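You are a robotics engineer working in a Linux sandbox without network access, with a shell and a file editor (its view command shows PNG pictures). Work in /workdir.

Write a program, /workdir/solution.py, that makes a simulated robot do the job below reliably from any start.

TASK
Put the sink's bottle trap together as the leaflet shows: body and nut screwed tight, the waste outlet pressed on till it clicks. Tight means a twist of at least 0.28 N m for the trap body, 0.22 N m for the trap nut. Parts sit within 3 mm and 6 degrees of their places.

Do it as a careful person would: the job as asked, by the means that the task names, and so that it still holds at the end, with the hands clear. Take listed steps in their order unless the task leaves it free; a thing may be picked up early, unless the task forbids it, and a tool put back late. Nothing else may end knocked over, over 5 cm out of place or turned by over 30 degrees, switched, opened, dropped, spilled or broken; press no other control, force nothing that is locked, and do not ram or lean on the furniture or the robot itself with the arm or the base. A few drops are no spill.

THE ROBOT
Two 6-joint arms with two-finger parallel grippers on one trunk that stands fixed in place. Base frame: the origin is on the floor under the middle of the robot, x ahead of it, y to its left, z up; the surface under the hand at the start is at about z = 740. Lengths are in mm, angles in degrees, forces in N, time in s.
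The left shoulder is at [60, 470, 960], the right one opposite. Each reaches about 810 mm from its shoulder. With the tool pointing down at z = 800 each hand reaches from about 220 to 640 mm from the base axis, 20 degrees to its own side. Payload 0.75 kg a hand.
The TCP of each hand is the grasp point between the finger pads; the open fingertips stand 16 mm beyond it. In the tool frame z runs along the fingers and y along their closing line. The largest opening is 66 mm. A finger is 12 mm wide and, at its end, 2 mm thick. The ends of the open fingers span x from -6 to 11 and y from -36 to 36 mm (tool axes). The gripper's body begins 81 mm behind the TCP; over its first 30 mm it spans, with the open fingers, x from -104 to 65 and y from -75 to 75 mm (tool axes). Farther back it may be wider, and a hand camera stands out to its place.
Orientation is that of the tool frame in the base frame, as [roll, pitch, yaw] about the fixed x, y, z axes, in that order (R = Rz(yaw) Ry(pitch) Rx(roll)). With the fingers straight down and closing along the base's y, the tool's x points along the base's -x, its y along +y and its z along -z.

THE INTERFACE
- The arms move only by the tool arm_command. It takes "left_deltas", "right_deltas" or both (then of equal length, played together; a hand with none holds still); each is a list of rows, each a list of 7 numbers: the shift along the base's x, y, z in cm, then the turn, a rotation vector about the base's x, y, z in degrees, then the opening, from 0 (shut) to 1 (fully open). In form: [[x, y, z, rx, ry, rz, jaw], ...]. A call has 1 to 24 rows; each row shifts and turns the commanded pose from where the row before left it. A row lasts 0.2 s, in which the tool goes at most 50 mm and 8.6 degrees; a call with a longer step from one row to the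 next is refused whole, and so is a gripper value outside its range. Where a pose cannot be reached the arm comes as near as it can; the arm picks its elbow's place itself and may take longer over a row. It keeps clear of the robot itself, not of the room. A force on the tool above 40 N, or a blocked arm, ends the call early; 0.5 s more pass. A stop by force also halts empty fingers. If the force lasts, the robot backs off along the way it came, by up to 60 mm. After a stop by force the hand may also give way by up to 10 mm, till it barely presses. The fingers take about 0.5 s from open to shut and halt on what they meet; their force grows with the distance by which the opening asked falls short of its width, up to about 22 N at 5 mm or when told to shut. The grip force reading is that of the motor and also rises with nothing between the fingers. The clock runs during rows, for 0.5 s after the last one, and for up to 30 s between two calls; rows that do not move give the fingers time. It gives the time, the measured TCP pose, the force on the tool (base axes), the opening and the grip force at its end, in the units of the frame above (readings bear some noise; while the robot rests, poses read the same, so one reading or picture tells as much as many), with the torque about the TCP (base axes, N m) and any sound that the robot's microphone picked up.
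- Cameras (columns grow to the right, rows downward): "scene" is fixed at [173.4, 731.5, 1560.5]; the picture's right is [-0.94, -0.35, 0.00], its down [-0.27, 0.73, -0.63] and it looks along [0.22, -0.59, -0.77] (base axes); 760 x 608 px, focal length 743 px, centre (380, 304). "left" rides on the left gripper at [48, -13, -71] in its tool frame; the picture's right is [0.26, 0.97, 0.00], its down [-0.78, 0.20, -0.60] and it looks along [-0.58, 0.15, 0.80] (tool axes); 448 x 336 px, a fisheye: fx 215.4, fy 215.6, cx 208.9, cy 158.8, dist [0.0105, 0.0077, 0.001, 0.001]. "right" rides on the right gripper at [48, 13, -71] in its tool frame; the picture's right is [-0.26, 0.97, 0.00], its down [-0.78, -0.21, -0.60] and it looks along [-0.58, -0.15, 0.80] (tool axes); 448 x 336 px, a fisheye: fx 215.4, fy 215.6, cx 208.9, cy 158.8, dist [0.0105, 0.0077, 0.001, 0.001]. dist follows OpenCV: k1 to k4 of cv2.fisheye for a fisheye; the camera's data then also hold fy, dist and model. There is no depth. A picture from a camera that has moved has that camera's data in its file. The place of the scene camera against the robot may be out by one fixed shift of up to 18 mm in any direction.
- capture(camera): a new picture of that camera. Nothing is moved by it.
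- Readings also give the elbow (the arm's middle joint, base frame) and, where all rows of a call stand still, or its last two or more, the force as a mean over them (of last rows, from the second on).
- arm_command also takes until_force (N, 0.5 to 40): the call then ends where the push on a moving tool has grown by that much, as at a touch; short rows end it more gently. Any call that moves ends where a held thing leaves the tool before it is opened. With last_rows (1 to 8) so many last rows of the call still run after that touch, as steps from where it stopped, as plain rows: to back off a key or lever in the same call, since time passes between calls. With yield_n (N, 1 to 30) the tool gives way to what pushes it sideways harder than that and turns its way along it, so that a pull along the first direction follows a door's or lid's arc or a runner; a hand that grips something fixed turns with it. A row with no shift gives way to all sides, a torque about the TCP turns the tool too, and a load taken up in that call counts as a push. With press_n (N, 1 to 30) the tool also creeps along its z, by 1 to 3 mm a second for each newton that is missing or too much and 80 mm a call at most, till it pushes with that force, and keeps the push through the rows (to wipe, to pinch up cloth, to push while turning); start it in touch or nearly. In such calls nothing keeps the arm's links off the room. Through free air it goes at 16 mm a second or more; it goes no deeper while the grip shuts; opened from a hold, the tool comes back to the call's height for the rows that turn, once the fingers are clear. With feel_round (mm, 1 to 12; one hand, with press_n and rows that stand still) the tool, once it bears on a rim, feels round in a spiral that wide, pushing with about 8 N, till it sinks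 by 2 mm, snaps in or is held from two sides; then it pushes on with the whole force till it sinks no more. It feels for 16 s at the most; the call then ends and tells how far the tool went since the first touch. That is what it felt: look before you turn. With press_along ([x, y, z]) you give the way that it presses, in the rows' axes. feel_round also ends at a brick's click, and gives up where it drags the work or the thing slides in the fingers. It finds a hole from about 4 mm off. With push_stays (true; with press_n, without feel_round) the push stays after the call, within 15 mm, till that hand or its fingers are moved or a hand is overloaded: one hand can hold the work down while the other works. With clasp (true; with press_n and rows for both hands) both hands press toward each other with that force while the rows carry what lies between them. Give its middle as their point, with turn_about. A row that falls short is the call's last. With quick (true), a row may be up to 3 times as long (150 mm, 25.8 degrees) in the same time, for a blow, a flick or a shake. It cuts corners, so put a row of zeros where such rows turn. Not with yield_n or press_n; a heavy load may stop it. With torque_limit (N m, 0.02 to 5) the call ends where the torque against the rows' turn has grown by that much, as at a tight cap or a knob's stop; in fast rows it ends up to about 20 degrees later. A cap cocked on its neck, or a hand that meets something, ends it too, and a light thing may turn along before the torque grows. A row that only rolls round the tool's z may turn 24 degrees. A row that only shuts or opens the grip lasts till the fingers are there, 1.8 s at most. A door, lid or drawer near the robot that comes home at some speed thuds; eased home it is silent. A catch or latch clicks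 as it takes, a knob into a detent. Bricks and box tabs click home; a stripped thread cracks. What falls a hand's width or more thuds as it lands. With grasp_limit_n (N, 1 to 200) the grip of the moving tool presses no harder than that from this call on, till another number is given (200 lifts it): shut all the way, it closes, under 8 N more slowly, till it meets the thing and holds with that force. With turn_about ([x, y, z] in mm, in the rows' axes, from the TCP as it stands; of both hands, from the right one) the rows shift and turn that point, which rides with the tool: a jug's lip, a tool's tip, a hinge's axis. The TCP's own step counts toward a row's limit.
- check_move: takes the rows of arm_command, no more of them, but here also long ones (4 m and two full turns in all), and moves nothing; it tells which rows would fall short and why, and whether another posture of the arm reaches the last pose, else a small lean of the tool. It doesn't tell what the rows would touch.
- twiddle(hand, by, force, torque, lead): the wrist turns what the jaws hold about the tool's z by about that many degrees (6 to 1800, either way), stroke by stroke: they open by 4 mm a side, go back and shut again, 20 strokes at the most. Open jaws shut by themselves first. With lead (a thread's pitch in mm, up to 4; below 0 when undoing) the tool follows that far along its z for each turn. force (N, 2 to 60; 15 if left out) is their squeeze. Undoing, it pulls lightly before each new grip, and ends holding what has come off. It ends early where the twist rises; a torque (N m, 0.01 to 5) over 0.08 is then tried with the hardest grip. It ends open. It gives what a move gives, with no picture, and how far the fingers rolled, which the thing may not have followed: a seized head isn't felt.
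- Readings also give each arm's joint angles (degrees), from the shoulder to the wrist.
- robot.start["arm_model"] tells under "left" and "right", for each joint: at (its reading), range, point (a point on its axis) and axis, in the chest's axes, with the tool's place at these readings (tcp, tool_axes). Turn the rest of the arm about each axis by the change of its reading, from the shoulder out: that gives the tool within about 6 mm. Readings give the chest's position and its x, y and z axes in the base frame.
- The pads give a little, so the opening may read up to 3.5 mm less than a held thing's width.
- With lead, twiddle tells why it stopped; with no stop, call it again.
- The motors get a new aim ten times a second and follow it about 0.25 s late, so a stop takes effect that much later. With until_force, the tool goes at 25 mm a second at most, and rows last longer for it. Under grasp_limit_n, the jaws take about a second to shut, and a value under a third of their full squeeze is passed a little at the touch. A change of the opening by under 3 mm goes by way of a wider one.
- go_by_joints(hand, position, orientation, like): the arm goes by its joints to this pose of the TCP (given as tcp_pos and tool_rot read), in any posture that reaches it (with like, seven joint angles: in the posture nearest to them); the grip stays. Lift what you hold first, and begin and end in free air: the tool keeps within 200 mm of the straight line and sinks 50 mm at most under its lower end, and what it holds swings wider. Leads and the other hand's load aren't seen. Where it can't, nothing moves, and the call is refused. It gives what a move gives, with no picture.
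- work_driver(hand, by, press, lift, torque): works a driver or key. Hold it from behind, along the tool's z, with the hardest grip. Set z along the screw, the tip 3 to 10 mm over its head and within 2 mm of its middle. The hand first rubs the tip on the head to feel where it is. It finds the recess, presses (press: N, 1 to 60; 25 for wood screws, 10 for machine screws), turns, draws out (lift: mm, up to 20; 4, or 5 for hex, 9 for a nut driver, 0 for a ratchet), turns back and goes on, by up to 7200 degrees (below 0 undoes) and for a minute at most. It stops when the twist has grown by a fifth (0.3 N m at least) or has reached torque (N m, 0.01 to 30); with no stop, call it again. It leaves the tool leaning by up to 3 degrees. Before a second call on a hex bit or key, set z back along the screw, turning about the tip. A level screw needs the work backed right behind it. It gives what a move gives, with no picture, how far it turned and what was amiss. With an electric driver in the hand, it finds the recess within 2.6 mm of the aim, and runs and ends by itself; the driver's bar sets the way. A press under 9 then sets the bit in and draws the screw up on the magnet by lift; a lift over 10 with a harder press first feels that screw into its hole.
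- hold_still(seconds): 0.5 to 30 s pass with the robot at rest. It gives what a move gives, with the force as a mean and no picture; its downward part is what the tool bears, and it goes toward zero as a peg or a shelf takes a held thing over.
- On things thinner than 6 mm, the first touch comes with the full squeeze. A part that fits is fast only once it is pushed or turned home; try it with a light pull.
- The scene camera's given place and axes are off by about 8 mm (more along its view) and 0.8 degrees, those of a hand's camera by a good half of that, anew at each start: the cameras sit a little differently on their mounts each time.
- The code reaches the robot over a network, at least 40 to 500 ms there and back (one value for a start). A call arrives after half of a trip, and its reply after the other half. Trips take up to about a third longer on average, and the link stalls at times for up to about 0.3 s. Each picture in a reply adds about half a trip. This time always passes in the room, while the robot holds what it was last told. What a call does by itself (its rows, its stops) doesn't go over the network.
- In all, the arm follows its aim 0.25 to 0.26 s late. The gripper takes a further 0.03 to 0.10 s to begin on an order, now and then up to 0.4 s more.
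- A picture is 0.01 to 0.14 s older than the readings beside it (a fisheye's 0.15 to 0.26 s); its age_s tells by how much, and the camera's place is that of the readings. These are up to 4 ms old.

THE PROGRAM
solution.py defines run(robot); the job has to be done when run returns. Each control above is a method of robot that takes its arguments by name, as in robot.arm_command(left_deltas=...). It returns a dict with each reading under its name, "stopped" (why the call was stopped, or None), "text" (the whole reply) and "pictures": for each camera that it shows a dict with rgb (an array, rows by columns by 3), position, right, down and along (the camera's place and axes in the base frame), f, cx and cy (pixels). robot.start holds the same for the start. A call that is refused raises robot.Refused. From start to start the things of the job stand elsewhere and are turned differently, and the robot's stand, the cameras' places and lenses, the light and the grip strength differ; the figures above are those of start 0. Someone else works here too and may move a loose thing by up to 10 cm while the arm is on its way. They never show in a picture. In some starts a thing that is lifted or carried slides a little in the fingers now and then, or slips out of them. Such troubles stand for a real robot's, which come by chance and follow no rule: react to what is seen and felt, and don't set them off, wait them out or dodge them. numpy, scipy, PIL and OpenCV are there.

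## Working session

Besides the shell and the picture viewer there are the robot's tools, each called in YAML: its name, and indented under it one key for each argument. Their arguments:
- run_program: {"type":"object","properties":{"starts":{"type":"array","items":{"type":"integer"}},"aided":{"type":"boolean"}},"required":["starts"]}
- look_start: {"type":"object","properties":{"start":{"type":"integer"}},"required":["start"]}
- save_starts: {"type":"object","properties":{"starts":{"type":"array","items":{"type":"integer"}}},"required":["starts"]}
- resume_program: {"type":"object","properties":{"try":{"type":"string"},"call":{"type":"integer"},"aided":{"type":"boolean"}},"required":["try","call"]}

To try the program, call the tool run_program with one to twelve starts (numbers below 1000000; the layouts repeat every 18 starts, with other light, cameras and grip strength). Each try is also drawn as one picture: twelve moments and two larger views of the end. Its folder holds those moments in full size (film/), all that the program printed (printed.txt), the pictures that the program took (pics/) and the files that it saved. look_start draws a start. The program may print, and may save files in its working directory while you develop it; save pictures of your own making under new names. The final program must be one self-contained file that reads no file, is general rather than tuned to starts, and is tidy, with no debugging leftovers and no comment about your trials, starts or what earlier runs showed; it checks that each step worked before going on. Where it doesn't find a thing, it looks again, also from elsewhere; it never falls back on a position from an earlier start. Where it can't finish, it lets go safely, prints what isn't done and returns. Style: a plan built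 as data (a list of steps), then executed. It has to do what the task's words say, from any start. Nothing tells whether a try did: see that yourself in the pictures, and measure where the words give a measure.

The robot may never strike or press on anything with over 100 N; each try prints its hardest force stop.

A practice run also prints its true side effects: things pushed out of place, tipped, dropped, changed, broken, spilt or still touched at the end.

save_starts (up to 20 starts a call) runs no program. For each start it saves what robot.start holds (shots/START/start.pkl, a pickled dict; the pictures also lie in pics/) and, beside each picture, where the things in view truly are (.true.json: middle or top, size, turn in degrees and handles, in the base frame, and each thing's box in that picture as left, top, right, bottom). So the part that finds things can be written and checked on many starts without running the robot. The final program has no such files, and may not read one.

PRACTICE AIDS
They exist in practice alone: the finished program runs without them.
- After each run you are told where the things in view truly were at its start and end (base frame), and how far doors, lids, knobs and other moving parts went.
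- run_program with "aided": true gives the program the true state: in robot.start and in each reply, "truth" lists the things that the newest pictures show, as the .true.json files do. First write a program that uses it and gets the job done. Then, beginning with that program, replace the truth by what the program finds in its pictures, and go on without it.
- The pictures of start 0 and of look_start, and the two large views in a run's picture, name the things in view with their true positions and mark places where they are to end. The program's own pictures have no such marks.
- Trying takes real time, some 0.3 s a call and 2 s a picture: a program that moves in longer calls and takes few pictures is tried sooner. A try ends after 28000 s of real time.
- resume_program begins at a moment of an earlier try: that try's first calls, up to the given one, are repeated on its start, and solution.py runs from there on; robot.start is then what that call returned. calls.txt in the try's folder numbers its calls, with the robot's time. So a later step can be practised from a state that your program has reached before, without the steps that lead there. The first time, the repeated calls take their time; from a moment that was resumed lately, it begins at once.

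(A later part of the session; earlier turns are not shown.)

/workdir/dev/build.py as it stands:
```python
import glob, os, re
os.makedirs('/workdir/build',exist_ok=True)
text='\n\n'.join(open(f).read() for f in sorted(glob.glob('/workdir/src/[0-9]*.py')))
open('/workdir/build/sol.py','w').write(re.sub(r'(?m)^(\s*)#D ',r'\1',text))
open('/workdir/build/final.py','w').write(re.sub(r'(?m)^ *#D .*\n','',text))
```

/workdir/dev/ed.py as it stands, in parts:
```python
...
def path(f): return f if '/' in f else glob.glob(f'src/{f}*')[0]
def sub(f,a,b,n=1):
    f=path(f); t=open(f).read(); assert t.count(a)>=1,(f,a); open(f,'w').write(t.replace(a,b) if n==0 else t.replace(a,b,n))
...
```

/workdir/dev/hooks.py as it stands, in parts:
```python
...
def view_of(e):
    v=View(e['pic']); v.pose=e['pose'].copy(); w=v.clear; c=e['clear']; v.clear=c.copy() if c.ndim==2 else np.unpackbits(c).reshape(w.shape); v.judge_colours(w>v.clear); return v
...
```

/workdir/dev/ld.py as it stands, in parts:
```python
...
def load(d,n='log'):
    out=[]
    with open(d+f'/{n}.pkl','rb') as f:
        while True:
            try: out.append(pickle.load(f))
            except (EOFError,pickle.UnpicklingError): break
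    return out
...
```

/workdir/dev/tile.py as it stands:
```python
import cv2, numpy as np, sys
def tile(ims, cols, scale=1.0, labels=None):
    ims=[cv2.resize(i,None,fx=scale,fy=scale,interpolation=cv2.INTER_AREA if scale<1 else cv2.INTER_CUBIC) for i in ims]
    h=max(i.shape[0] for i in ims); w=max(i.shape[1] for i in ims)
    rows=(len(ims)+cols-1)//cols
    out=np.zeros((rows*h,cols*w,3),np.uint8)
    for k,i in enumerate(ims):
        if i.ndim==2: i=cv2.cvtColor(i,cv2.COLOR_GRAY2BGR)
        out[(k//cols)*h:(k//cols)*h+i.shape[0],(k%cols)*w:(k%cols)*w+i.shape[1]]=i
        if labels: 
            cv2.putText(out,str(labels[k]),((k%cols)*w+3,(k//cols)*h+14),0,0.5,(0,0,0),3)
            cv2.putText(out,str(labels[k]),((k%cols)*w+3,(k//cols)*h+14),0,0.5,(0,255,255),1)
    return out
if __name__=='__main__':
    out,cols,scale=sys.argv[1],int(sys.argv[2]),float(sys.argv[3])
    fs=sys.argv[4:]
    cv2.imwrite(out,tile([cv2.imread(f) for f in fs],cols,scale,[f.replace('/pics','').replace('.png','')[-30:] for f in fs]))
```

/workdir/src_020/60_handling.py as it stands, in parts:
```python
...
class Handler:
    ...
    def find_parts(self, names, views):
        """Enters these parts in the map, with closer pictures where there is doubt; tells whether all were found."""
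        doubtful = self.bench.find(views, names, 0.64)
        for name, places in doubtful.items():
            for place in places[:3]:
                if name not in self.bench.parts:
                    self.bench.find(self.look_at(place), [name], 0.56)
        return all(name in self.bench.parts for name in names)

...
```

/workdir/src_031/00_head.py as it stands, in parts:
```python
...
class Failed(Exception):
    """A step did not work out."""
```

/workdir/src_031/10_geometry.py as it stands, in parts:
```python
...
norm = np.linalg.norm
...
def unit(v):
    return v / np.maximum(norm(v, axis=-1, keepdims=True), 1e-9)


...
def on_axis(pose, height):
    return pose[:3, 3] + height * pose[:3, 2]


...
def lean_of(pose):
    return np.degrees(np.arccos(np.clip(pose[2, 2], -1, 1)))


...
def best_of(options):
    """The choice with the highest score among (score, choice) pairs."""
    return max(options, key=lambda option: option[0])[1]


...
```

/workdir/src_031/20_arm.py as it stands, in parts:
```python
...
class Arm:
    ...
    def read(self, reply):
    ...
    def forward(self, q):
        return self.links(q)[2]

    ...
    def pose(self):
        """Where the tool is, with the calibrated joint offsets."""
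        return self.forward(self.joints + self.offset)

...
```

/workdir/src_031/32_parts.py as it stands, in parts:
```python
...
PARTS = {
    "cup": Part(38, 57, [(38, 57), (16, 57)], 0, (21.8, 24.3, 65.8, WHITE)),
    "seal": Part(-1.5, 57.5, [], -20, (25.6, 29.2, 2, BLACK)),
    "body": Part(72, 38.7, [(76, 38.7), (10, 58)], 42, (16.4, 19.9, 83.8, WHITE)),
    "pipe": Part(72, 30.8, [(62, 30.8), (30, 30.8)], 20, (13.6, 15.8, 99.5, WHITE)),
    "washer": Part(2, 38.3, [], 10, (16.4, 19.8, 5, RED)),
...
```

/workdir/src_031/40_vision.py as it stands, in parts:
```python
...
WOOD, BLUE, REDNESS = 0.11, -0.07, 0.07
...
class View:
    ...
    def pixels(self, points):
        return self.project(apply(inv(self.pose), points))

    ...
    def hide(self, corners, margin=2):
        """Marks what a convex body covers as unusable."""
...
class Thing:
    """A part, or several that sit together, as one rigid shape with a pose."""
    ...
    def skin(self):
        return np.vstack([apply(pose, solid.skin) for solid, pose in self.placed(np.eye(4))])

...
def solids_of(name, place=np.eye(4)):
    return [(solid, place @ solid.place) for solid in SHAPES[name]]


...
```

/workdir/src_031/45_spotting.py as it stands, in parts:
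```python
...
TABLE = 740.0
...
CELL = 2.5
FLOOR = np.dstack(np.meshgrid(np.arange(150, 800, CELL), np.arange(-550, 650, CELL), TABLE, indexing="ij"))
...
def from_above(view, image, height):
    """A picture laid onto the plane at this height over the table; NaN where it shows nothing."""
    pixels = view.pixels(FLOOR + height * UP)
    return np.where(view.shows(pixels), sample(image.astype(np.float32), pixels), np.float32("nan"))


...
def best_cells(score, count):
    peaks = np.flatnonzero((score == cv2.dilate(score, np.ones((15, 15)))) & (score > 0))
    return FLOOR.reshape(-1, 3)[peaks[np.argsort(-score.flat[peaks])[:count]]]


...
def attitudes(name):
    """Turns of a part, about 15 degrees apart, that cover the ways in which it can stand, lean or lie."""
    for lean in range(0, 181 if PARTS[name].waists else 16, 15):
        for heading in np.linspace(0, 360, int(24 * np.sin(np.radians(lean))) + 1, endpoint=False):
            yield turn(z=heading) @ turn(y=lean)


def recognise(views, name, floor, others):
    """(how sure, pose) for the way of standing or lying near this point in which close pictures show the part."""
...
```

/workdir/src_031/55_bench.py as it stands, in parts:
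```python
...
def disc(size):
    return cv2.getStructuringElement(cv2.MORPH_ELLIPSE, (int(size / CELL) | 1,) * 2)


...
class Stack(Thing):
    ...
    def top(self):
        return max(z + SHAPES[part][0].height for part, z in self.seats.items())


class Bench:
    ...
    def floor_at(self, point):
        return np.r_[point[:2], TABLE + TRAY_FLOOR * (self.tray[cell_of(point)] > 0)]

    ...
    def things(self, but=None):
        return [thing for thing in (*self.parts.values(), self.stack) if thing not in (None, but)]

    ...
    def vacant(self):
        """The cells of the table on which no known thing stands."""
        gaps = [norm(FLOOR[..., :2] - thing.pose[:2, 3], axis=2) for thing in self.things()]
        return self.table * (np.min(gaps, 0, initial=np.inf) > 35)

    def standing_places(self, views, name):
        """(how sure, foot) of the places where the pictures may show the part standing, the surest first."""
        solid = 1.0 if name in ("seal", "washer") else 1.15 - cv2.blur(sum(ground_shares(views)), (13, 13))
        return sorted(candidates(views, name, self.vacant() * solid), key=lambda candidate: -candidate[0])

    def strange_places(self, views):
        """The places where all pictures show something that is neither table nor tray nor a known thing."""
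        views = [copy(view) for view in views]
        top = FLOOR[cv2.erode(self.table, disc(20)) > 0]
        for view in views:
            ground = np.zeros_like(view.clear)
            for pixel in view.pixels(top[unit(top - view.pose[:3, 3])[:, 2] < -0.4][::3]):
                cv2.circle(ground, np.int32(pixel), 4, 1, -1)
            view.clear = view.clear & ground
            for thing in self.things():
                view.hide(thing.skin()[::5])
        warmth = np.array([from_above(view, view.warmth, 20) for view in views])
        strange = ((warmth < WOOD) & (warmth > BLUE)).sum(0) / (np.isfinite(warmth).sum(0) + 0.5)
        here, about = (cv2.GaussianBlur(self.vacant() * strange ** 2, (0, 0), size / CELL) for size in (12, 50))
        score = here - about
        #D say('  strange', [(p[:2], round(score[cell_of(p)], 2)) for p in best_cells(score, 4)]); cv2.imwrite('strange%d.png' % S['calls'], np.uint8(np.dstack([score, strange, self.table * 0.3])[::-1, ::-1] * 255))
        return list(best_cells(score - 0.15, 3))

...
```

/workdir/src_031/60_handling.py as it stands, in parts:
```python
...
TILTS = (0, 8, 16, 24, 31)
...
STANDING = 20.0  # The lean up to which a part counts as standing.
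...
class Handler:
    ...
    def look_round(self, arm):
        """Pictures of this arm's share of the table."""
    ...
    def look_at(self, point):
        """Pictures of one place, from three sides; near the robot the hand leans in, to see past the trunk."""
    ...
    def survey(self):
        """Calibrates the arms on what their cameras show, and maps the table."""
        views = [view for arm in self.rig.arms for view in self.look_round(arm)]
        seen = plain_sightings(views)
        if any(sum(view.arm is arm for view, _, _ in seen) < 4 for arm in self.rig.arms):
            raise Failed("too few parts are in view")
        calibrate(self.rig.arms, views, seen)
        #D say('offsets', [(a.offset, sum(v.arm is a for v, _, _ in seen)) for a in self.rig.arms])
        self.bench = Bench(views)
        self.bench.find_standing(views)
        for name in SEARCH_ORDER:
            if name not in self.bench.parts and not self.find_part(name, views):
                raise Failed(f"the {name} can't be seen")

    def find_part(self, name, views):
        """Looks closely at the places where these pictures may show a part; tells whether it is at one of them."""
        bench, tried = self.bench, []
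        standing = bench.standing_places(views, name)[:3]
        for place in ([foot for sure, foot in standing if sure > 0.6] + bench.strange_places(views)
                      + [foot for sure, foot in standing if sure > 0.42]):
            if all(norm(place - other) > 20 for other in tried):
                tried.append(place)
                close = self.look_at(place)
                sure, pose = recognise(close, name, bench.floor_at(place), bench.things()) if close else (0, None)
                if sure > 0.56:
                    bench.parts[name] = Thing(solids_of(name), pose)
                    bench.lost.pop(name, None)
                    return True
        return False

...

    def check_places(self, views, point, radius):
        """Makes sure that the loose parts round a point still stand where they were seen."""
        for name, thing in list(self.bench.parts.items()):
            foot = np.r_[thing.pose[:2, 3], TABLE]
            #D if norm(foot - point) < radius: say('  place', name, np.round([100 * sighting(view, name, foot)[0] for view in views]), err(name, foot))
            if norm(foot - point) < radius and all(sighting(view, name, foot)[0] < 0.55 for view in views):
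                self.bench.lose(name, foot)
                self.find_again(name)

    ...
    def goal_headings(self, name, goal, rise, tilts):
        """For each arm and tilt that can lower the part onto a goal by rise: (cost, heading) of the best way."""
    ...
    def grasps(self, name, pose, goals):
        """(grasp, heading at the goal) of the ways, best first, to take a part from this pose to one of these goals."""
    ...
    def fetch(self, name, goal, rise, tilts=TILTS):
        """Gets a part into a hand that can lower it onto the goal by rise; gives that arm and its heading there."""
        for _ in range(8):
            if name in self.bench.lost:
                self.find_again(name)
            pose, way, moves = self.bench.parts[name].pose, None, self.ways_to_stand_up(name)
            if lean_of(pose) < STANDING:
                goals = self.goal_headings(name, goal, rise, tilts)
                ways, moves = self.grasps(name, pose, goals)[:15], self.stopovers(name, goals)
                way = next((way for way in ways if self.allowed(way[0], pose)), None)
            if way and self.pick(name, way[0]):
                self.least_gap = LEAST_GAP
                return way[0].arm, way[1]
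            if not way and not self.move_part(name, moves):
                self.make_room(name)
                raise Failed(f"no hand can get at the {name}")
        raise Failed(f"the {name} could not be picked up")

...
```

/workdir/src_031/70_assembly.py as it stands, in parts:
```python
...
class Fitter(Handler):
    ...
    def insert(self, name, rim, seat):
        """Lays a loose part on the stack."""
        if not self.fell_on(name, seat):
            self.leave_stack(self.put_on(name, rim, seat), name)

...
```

```bash
cd /workdir/dev && cat ld.py; cat > t31.py <<'E'
from hooks import *
from ld import load
from tile import tile
L=load('/workdir/runs/031_start309'); E=[e for e in L if 254<e['call']<=263]
ims=[]
for e in E:
    v=view_of(e); im=np.zeros(v.clear.shape+(3,),np.uint8); im[v.warmth>WOOD]=(0,100,200); im[v.warmth<BLUE]=(200,100,0); im[(v.warmth<WOOD)&(v.warmth>BLUE)]=255; im[v.clear==0]//=3
    ims+=[im]; print(e['call'],e['cam'],e['width'],np.percentile(v.warmth[v.clear>0],[5,25,50,75,95]).round(2).tolist(), e['pose'][:3,3])
ims+=[e['pic']['rgb'][...,::-1] for e in E]
cv2.imwrite('/workdir/view/s.png',tile(ims,3))
E
python3 t31.py
```

```text
import pickle, numpy as np, cv2, sys
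sys.path.insert(0,'/workdir/dev')
from tile import tile
def load(d,n='log'):
    out=[]
    with open(d+f'/{n}.pkl','rb') as f:
        while True:
            try: out.append(pickle.load(f))
            except (EOFError,pickle.UnpicklingError): break
    return out
def bgr(e): return np.ascontiguousarray((e['pic'] if 'pic' in e else e)['rgb'][...,::-1])
def calls(d):
    out={}
    with open(d+'/calls.pkl','rb') as f:
        while True:
            try: c=pickle.load(f); out[c[0]]=c[1:]
            except (EOFError,pickle.UnpicklingError): break
    return out
257 right [66.0, 65.9] [-0.15, -0.13, 0.02, 0.17, 0.19] [422.3 -29.1 930.4]
260 right [66.0, 65.9] [-0.14, -0.07, 0.02, 0.17, 0.19] [ 457.8 -110.2  933.3]
263 right [66.0, 65.9] [-0.15, -0.11, 0.0, 0.13, 0.16] [ 526.5 -170.8  931.9]
```

View /workdir/view/s.png

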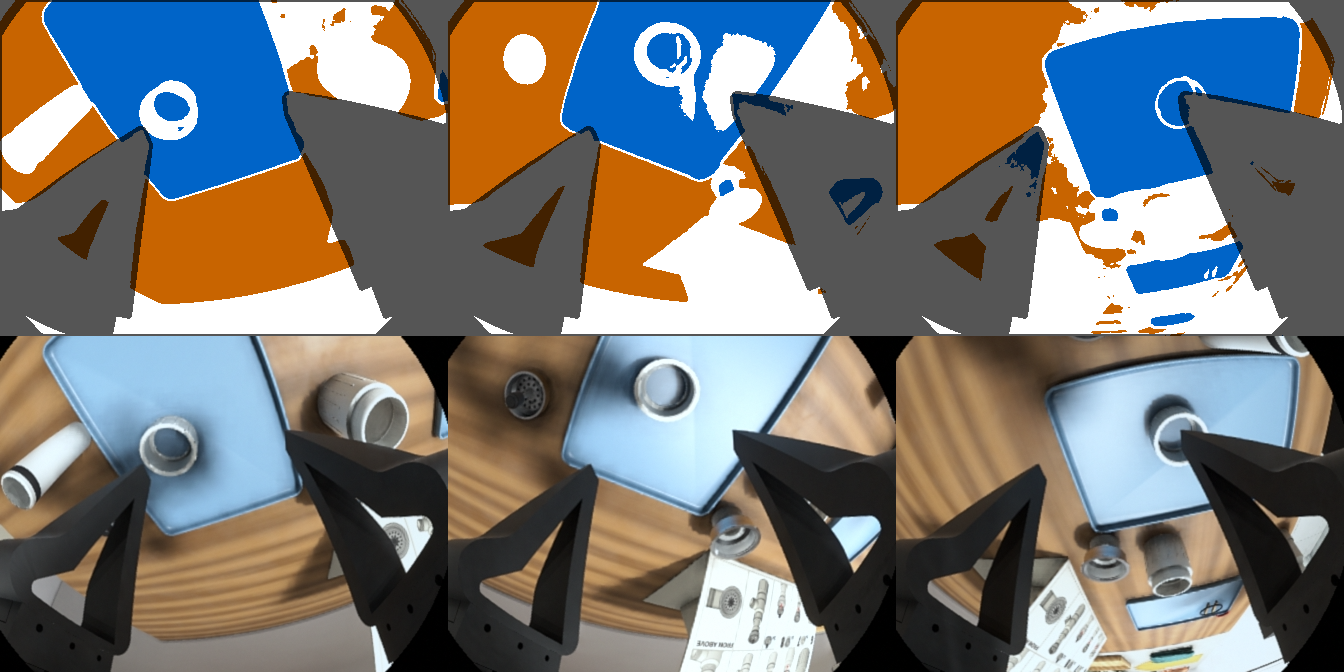

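```bash
cd /workdir/dev && cat > strt.py <<'E'
from hooks import *
from ld import load
import glob
from multiprocessing import Pool
LIVE['quiet']=1
os.chdir('/tmp')
def maps(self,views):
    views=[copy(v) for v in views]; top=FLOOR[cv2.erode(self.table,disc(20))>0]
    for view in views:
        ground=np.zeros_like(view.clear)
        for pixel in view.pixels(top[unit(top-view.pose[:3,3])[:,2]<-0.4][::3]): cv2.circle(ground,np.int32(pixel),4,1,-1)
        view.clear=view.clear&ground
        for thing in self.things(): view.hide(thing.skin()[::5])
    return np.array([from_above(v,v.warmth,20) for v in views]).astype(np.float16)
def one(d):
    L=load(d); out=[]
    for f in glob.glob(d+'/state_d*.pkl'):
        c=int(f.split('_d')[-1][:-4]); B=pickle.load(open(f,'rb'))[0].bench; n=list(B.lost)[-1]
        E=[e for e in L if c<e['call']<=c+13][:3]
        if not E: continue
        for k,t in B.parts.items(): t.solids=solids_of(k)
        V=[view_of(e) for e in E]; t=E[-1]['truth'][n]
        out.append(dict(id=d[-12:]+'_%d'%c,n=n,W=maps(B,V),vac=B.vacant(),lost=B.lost[n],true=np.array(t['centre']),tilt=t['tilt'],standing=B.standing_places(V,n)[:3]))
    return out
R=sum(Pool(2).map(one,sorted(glob.glob('/workdir/runs/03[01]_start*')),1),[]); pickle.dump(R,open('/tmp/strange.pkl','wb')); print(len(R))
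E
timeout 570 python3 strt.py 2>&1 | tail -5; cat > stre.py <<'E'
from hooks import *
R=[r for r in pickle.load(open('/tmp/strange.pkl','rb')) if r['true'][2]>700]
print('dist',np.percentile([norm((r['true']-r['lost'])[:2]) for r in R],[50,75,90,95,100]))
def old(r):
    w=r['W'].astype(np.float32); s=((w<WOOD)&(w>BLUE)).sum(0)/(np.isfinite(w).sum(0)+.5)
    a,b=(cv2.GaussianBlur(r['vac']*s**2,(0,0),z/CELL) for z in (12,50)); return best_cells(a-b-.15,3)
def mk(sig,mid,z1,z2,thr,prior):
    def f(r):
        w=r['W'].astype(np.float32); s=np.nansum(np.exp(-.5*((w-mid)/sig)**2),0)/(np.isfinite(w).sum(0)+.5)
        a,b=(cv2.GaussianBlur(r['vac']*s**2,(0,0),z/CELL) for z in (z1,z2))
        return best_cells((a-b)/(1+(norm((FLOOR-r['lost'])[...,:2],axis=2)/prior)**2)-thr,3)
    return f
def ev(tag,f):
    ranks=[];cnt=0
    for r in R:
        P=f(r); cnt+=len(P); ranks.append(next((k for k,p in enumerate(P) if norm((p-r['true'])[:2])<35),3))
    print(tag,np.bincount(ranks,minlength=4),cnt,[(r['id'][2:3]+r['id'][9:],r['n'],r['tilt'],int(norm((r['true']-r['lost'])[:2]))) for r,k in zip(R,ranks) if k==3 and r['n'] not in ('seal','washer')][:9])
ev('old',old)
for a in [(.05,0,12,50,.03,1e9),(.05,0,12,30,.03,1e9),(.05,0,12,30,.02,200),(.04,0,12,30,.02,200),(.06,0,12,30,.02,200)]: ev(a,mk(*a))
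E
python3 stre.py | cut -c1-420
```

```text
171
dist [ 61.8 103.6 132.6 143.8 265.5]
old [122  15   3  30] 493 [('0300_434', 'body', 83, 36), ('0303_471', 'pipe', 0, 18), ('0303_360', 'sieve', 128, 153), ('0307_56', 'body', 118, 138), ('0308_262', 'pipe', 90, 55), ('0309_641', 'body', 157, 144), ('0309_456', 'nut', 180, 74), ('1300_55', 'body', 93, 130), ('1300_324', 'pipe', 96, 64)]
(0.05, 0, 12, 50, 0.03, 1000000000.0) [107  25  12  26] 509 [('0300_434', 'body', 83, 36), ('0303_471', 'pipe', 0, 18), ('0303_360', 'sieve', 128, 153), ('0306_53', 'body', 93, 86), ('0307_56', 'body', 118, 138), ('0309_641', 'body', 157, 144), ('0309_456', 'nut', 180, 74), ('0311_119', 'cup', 90, 95), ('1300_324', 'pipe', 96, 64)]
(0.05, 0, 12, 30, 0.03, 1000000000.0) [101  26  13  30] 508 [('0303_471', 'pipe', 0, 18), ('0303_303', 'cup', 90, 87), ('0303_54', 'body', 110, 143), ('0307_56', 'body', 118, 138), ('0309_641', 'body', 157, 144), ('0309_456', 'nut', 180, 74), ('0311_119', 'cup', 90, 95), ('1300_324', 'pipe', 96, 64), ('1301_189', 'body', 91, 105)]
(0.05, 0, 12, 30, 0.02, 200) [136  14   2  18] 501 [('0300_434', 'body', 83, 36), ('0300_233', 'pipe', 90, 108), ('0301_59', 'body', 93, 24), ('0303_471', 'pipe', 0, 18), ('0307_56', 'body', 118, 138), ('0309_641', 'body', 157, 144), ('1303_398', 'pipe', 0, 13), ('1306_149', 'body', 93, 122), ('1308_272', 'pipe', 90, 65)]
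(0.04, 0, 12, 30, 0.02, 200) [130  12   4  24] 477 [('0300_434', 'body', 83, 36), ('0300_61', 'body', 106, 119), ('0300_233', 'pipe', 90, 108), ('0301_59', 'body', 93, 24), ('0303_471', 'pipe', 0, 18), ('0303_360', 'sieve', 128, 153), ('0306_53', 'body', 93, 86), ('0307_56', 'body', 118, 138), ('0309_641', 'body', 157, 144)]
(0.06, 0, 12, 30, 0.02, 200) [140  13   1  16] 508 [('0300_233', 'pipe', 90, 108), ('0303_471', 'pipe', 0, 18), ('0307_56', 'body', 118, 138), ('0309_641', 'body', 157, 144), ('0309_456', 'nut', 180, 74), ('1301_189', 'body', 91, 105), ('1306_149', 'body', 93, 122), ('1308_272', 'pipe', 90, 65), ('1310_123', 'cup', 90, 265)]
```

```bash
cd /workdir/dev && sed -i '/^ev(.old/,$d' stre.py && cat >> stre.py <<'E'
for a in [(.07,0,12,30,.02,200),(.08,0,12,30,.02,200),(.07,0.01,12,30,.02,200),(.07,0,12,40,.02,200),(.07,0,12,40,.02,150),(.07,0,14,35,.02,200),(.07,0,12,40,.05,200),(.07,0,12,50,.03,200)]: ev(a,mk(*a))
E
python3 stre.py | cut -c1-300
```

```text
dist [ 61.8 103.6 132.6 143.8 265.5]
(0.07, 0, 12, 30, 0.02, 200) [141  13   0  16] 510 [('0300_233', 'pipe', 90, 108), ('0305_193', 'body', 108, 128), ('0307_56', 'body', 118, 138), ('0309_641', 'body', 157, 144), ('0309_456', 'nut', 180, 74), ('1301_189', 'body', 91, 105), ('1303_200', 'body', 108, 115), ('1306_149', 'body', 93, 122)
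(0.08, 0, 12, 30, 0.02, 200) [140  13   3  14] 510 [('0305_193', 'body', 108, 128), ('0307_56', 'body', 118, 138), ('0309_641', 'body', 157, 144), ('1301_189', 'body', 91, 105), ('1303_200', 'body', 108, 115), ('1306_149', 'body', 93, 122), ('1310_123', 'cup', 90, 265)]
(0.07, 0.01, 12, 30, 0.02, 200) [137  15   3  15] 510 [('0300_233', 'pipe', 90, 108), ('0303_471', 'pipe', 0, 18), ('0303_360', 'sieve', 128, 153), ('0307_56', 'body', 118, 138), ('0309_641', 'body', 157, 144), ('1306_149', 'body', 93, 122), ('1308_272', 'pipe', 90, 65), ('1310_123', 'cup', 90, 265)
(0.07, 0, 12, 40, 0.02, 200) [147   6   1  16] 510 [('0300_434', 'body', 83, 36), ('0300_233', 'pipe', 90, 108), ('0303_471', 'pipe', 0, 18), ('0306_53', 'body', 93, 86), ('0307_56', 'body', 118, 138), ('0309_641', 'body', 157, 144), ('1300_324', 'pipe', 96, 64), ('1301_54', 'body', 41, 43), ('1310_
(0.07, 0, 12, 40, 0.02, 150) [143   9   2  16] 505 [('0300_434', 'body', 83, 36), ('0300_233', 'pipe', 90, 108), ('0306_53', 'body', 93, 86), ('0307_56', 'body', 118, 138), ('0309_641', 'body', 157, 144), ('1300_324', 'pipe', 96, 64), ('1301_54', 'body', 41, 43), ('1306_149', 'body', 93, 122), ('131
(0.07, 0, 14, 35, 0.02, 200) [147   4   2  17] 508 [('0300_434', 'body', 83, 36), ('0300_233', 'pipe', 90, 108), ('0303_471', 'pipe', 0, 18), ('0306_53', 'body', 93, 86), ('0307_56', 'body', 118, 138), ('0309_641', 'body', 157, 144), ('1300_324', 'pipe', 96, 64), ('1301_54', 'body', 41, 43), ('1309_
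(0.07, 0, 12, 40, 0.05, 200) [147   6   1  16] 404 [('0300_434', 'body', 83, 36), ('0300_233', 'pipe', 90, 108), ('0303_471', 'pipe', 0, 18), ('0306_53', 'body', 93, 86), ('0307_56', 'body', 118, 138), ('0309_641', 'body', 157, 144), ('1300_324', 'pipe', 96, 64), ('1301_54', 'body', 41, 43), ('1310_
(0.07, 0, 12, 50, 0.03, 200) [147   4   2  17] 505 [('0300_434', 'body', 83, 36), ('0300_233', 'pipe', 90, 108), ('0303_471', 'pipe', 0, 18), ('0306_53', 'body', 93, 86), ('0307_56', 'body', 118, 138), ('0309_641', 'body', 157, 144), ('1300_324', 'pipe', 96, 64), ('1301_54', 'body', 41, 43), ('1309_
```

```bash
cd /workdir && cat dev/ed.py && cat src/32_parts.py && cat > /tmp/e1.py <<'E'
import sys; sys.path.insert(0,'/workdir/dev')
from ed import *
sub('55','''        strange = ((warmth < WOOD) & (warmth > BLUE)).sum(0) / (np.isfinite(warmth).sum(0) + 0.5)
        here, about = (cv2.GaussianBlur(self.vacant() * strange ** 2, (0, 0), size / CELL) for size in (12, 50))
        score = here - about
''','''        strange = np.nansum(np.exp(-(10 * warmth) ** 2), 0) / (np.isfinite(warmth).sum(0) + 0.5)
        here, about = (cv2.GaussianBlur(self.vacant() * strange ** 2, (0, 0), size / CELL) for size in (12, 40))
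        aims = [on_axis(view.pose, (TABLE - view.pose[2, 3]) / view.pose[2, 2]) for view in views]
        score = (here - about) / (1 + (np.min([norm(FLOOR - aim, axis=2) for aim in aims], 0) / 170) ** 2)
''')
sub('55','best_cells(score - 0.15, 3)','best_cells(score - 0.05, 3)')
sub('60','''            if name not in self.bench.parts and not self.find_part(name, views):
                raise Failed(f"the {name} can't be seen")
''','''            if name not in self.bench.parts:
                self.find_part(name, [views])
''')
s=open('/workdir/src/60_handling.py').read()
a=s.index('    def find_part('); b=s.index('    def check_places(')
s=s[:a]+'''    def close_looks(self, name, views):
        """Looks closely at each place where these pictures may show a part; yields (how sure, pose)."""
        bench, tried = self.bench, []
        standing = bench.standing_places(views, name)[:3]
        for place in ([foot for sure, foot in standing if sure > 0.6] + bench.strange_places(views)
                      + [foot for sure, foot in standing if sure > 0.42]):
            if all(norm(place - other) > 20 for other in tried):
                tried.append(place)
                close = self.look_at(place)
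                if close:
                    yield recognise(close, name, bench.floor_at(place), bench.things())

    def find_part(self, name, rounds):
        """Follows up rounds of pictures till a part is seen plainly, and enters it where it was seen best."""
        found = [(0.54, None)]
        for sure, pose in (seen for views in rounds if views for seen in self.close_looks(name, views)):
            found.append((sure, pose))
            if sure > 0.62:
                break
        if best_of(found) is None:
            raise Failed(f"the {name} can't be seen")
        self.bench.parts[name] = Thing(solids_of(name), best_of(found))
        self.bench.lost.pop(name, None)

    def find_again(self, name):
        """Looks for a lost part, first round its last place, then all over the table."""
        def rounds():
            yield self.look_at(self.bench.lost[name])
            yield [view for arm in self.rig.arms for view in self.look_round(arm)]

        self.find_part(name, rounds())

'''+s[b:]
open('/workdir/src/60_handling.py','w').write(s)
sub('60','''            if lean_of(pose) < STANDING:
                goals''','''            if lean_of(pose) < STANDING or not PARTS[name].waists:
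                goals''')
sub('45','181 if PARTS[name].waists else 16','181 if PARTS[name].waists else 31')
E
python3 /tmp/e1.py && python3 dev/build.py && python3 dev/lint.py | tail -2; grep -n "best_cells(score, count)" -A4 src/45_spotting.py
```

```text
import os,glob; os.chdir('/workdir')
def path(f): return f if '/' in f else glob.glob(f'src/{f}*')[0]
def sub(f,a,b,n=1):
    f=path(f); t=open(f).read(); assert t.count(a)>=1,(f,a); open(f,'w').write(t.replace(a,b) if n==0 else t.replace(a,b,n))
def between(f,a,b,new):
    f=path(f); t=open(f).read(); i=t.index(a); j=t.index(b,i) if b else len(t); open(f,'w').write(t[:i]+new+t[j:])
def add(f,new): open(path(f),'a').write(new)
# grip: height of the fingertips on the part; width: its width there; waists: such pairs for a part that has fallen;
# ahead: how far beyond the stack it is held for the camera to see past it;
# ring: inner and outer radius, height and stuff of the ring by which it is spotted.
Part = namedtuple("Part", "grip width waists ahead ring")
PARTS = {
    "cup": Part(38, 57, [(38, 57), (16, 57)], 0, (21.8, 24.3, 65.8, WHITE)),
    "seal": Part(-1.5, 57.5, [], -20, (25.6, 29.2, 2, BLACK)),
    "body": Part(72, 38.7, [(76, 38.7), (10, 58)], 42, (16.4, 19.9, 83.8, WHITE)),
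    "pipe": Part(72, 30.8, [(62, 30.8), (30, 30.8)], 20, (13.6, 15.8, 99.5, WHITE)),
    "washer": Part(2, 38.3, [], 10, (16.4, 19.8, 5, RED)),
    "nut": Part(9, 47.5, [(12, 47.5)], 22, (16.6, 24.3, 23.4, WHITE)),
    "outlet": Part(31, 58, [(39, 58.5), (9, 39.3)], 25, (24.9, 29.5, 42, STEEL)),
    "sieve": Part(25, 12.6, [(12, 43)], 12, (19.8, 21.8, 16, STEEL)),
}
unused local sits stack
long [] lines 2042
46:def best_cells(score, count):
47-    peaks = np.flatnonzero((score == cv2.dilate(score, np.ones((15, 15)))) & (score > 0))
48-    return FLOOR.reshape(-1, 3)[peaks[np.argsort(-score.flat[peaks])[:count]]]
49-
50-
```

```bash
cd /workdir/dev && cat > strt2.py <<'E'
from hooks import *
from ld import load
import glob
from multiprocessing import Pool
LIVE['quiet']=1
os.makedirs('/tmp/x',exist_ok=True); os.chdir('/tmp/x')
def one(d):
    L=load(d); out=[]
    for f in glob.glob(d+'/state_d*.pkl'):
        c=int(f.split('_d')[-1][:-4]); B=pickle.load(open(f,'rb'))[0].bench; n=list(B.lost)[-1]
        E=[e for e in L if c<e['call']<=c+13][:3]
        if not E: continue
        for k,t in B.parts.items(): t.solids=solids_of(k)
        t=np.array(E[-1]['truth'][n]['centre']); P=B.strange_places([view_of(e) for e in E])
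        out.append((0,next((k for k,p in enumerate(P) if norm((p-t)[:2])<35),3),len(P)))
    V=[view_of(e) for e in L[:18]]; J=pickle.load(open(d+'/state_1.pkl','rb'))[0]; B=J.bench
    for v,e in zip(V,L):
        a=J.rig.arms[e['cam']=='right']; v.pose=a.forward(e['joints'][e['cam']=='right']+a.offset)@a.mount
    if '031' in d:
      for n in ('cup','body','pipe','nut','outlet','sieve'):
        t=B.parts.pop(n); P=B.strange_places(V); B.parts[n]=t
        out.append((1,next((k for k,p in enumerate(P) if norm((p-t.pose[:3,3])[:2])<35),3),len(P)))
    return out
R=np.array(sum(Pool(2).map(one,sorted(glob.glob('/workdir/runs/03[01]_start*')),1),[]))
for k in (0,1): r=R[R[:,0]==k]; print(np.bincount(r[:,1]),r[:,2].mean())
E
timeout 570 python3 strt2.py 2>&1 | tail -5
cat > t32.py <<'E'
from hooks import *
J=pickle.load(open('/workdir/runs/031_start309/state_c384.pkl','rb'))[0]; J.least_gap=7
for k,t in J.bench.parts.items(): t.solids=solids_of(k)
P=J.bench.parts['washer'].pose; print(P[:3,3],lean_of(P))
for g in (7,3.5,1.75,.8):
    J.least_gap=g; W=J.grasps('washer',P,J.goal_headings('washer',np.array([380,100,880.]),78,TILTS)); print(g,len(W),[w[0][-3:] for w in W[:3]])
E
python3 t32.py
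```

```text
[141   6   2  22] 2.2690058479532165
[72] 3.0
[343.7 421.2 745.6] 22.43165586535948
  grasps [inf]
7 0 []
  grasps [12.8]
3.5 1 [(31, -89.76200111284932, 0)]
  grasps [11.]
1.75 8 [(8, -73.76200111284932, 0), (16, -73.76200111284932, 0), (8, -89.76200111284932, 0)]
  grasps [10.6]
0.8 12 [(0, -73.76200111284932, 0), (0, 102.23799888715068, 0), (8, -73.76200111284932, 0)]
```

```bash
cd /workdir && python3 dev/build.py && cp build/final.py solution.py && rm -rf src_032 && cp -r src src_032 && grep -c "#D\|say(\|pickle" solution.py; python3 -c "import solution"
```

```text
0
```

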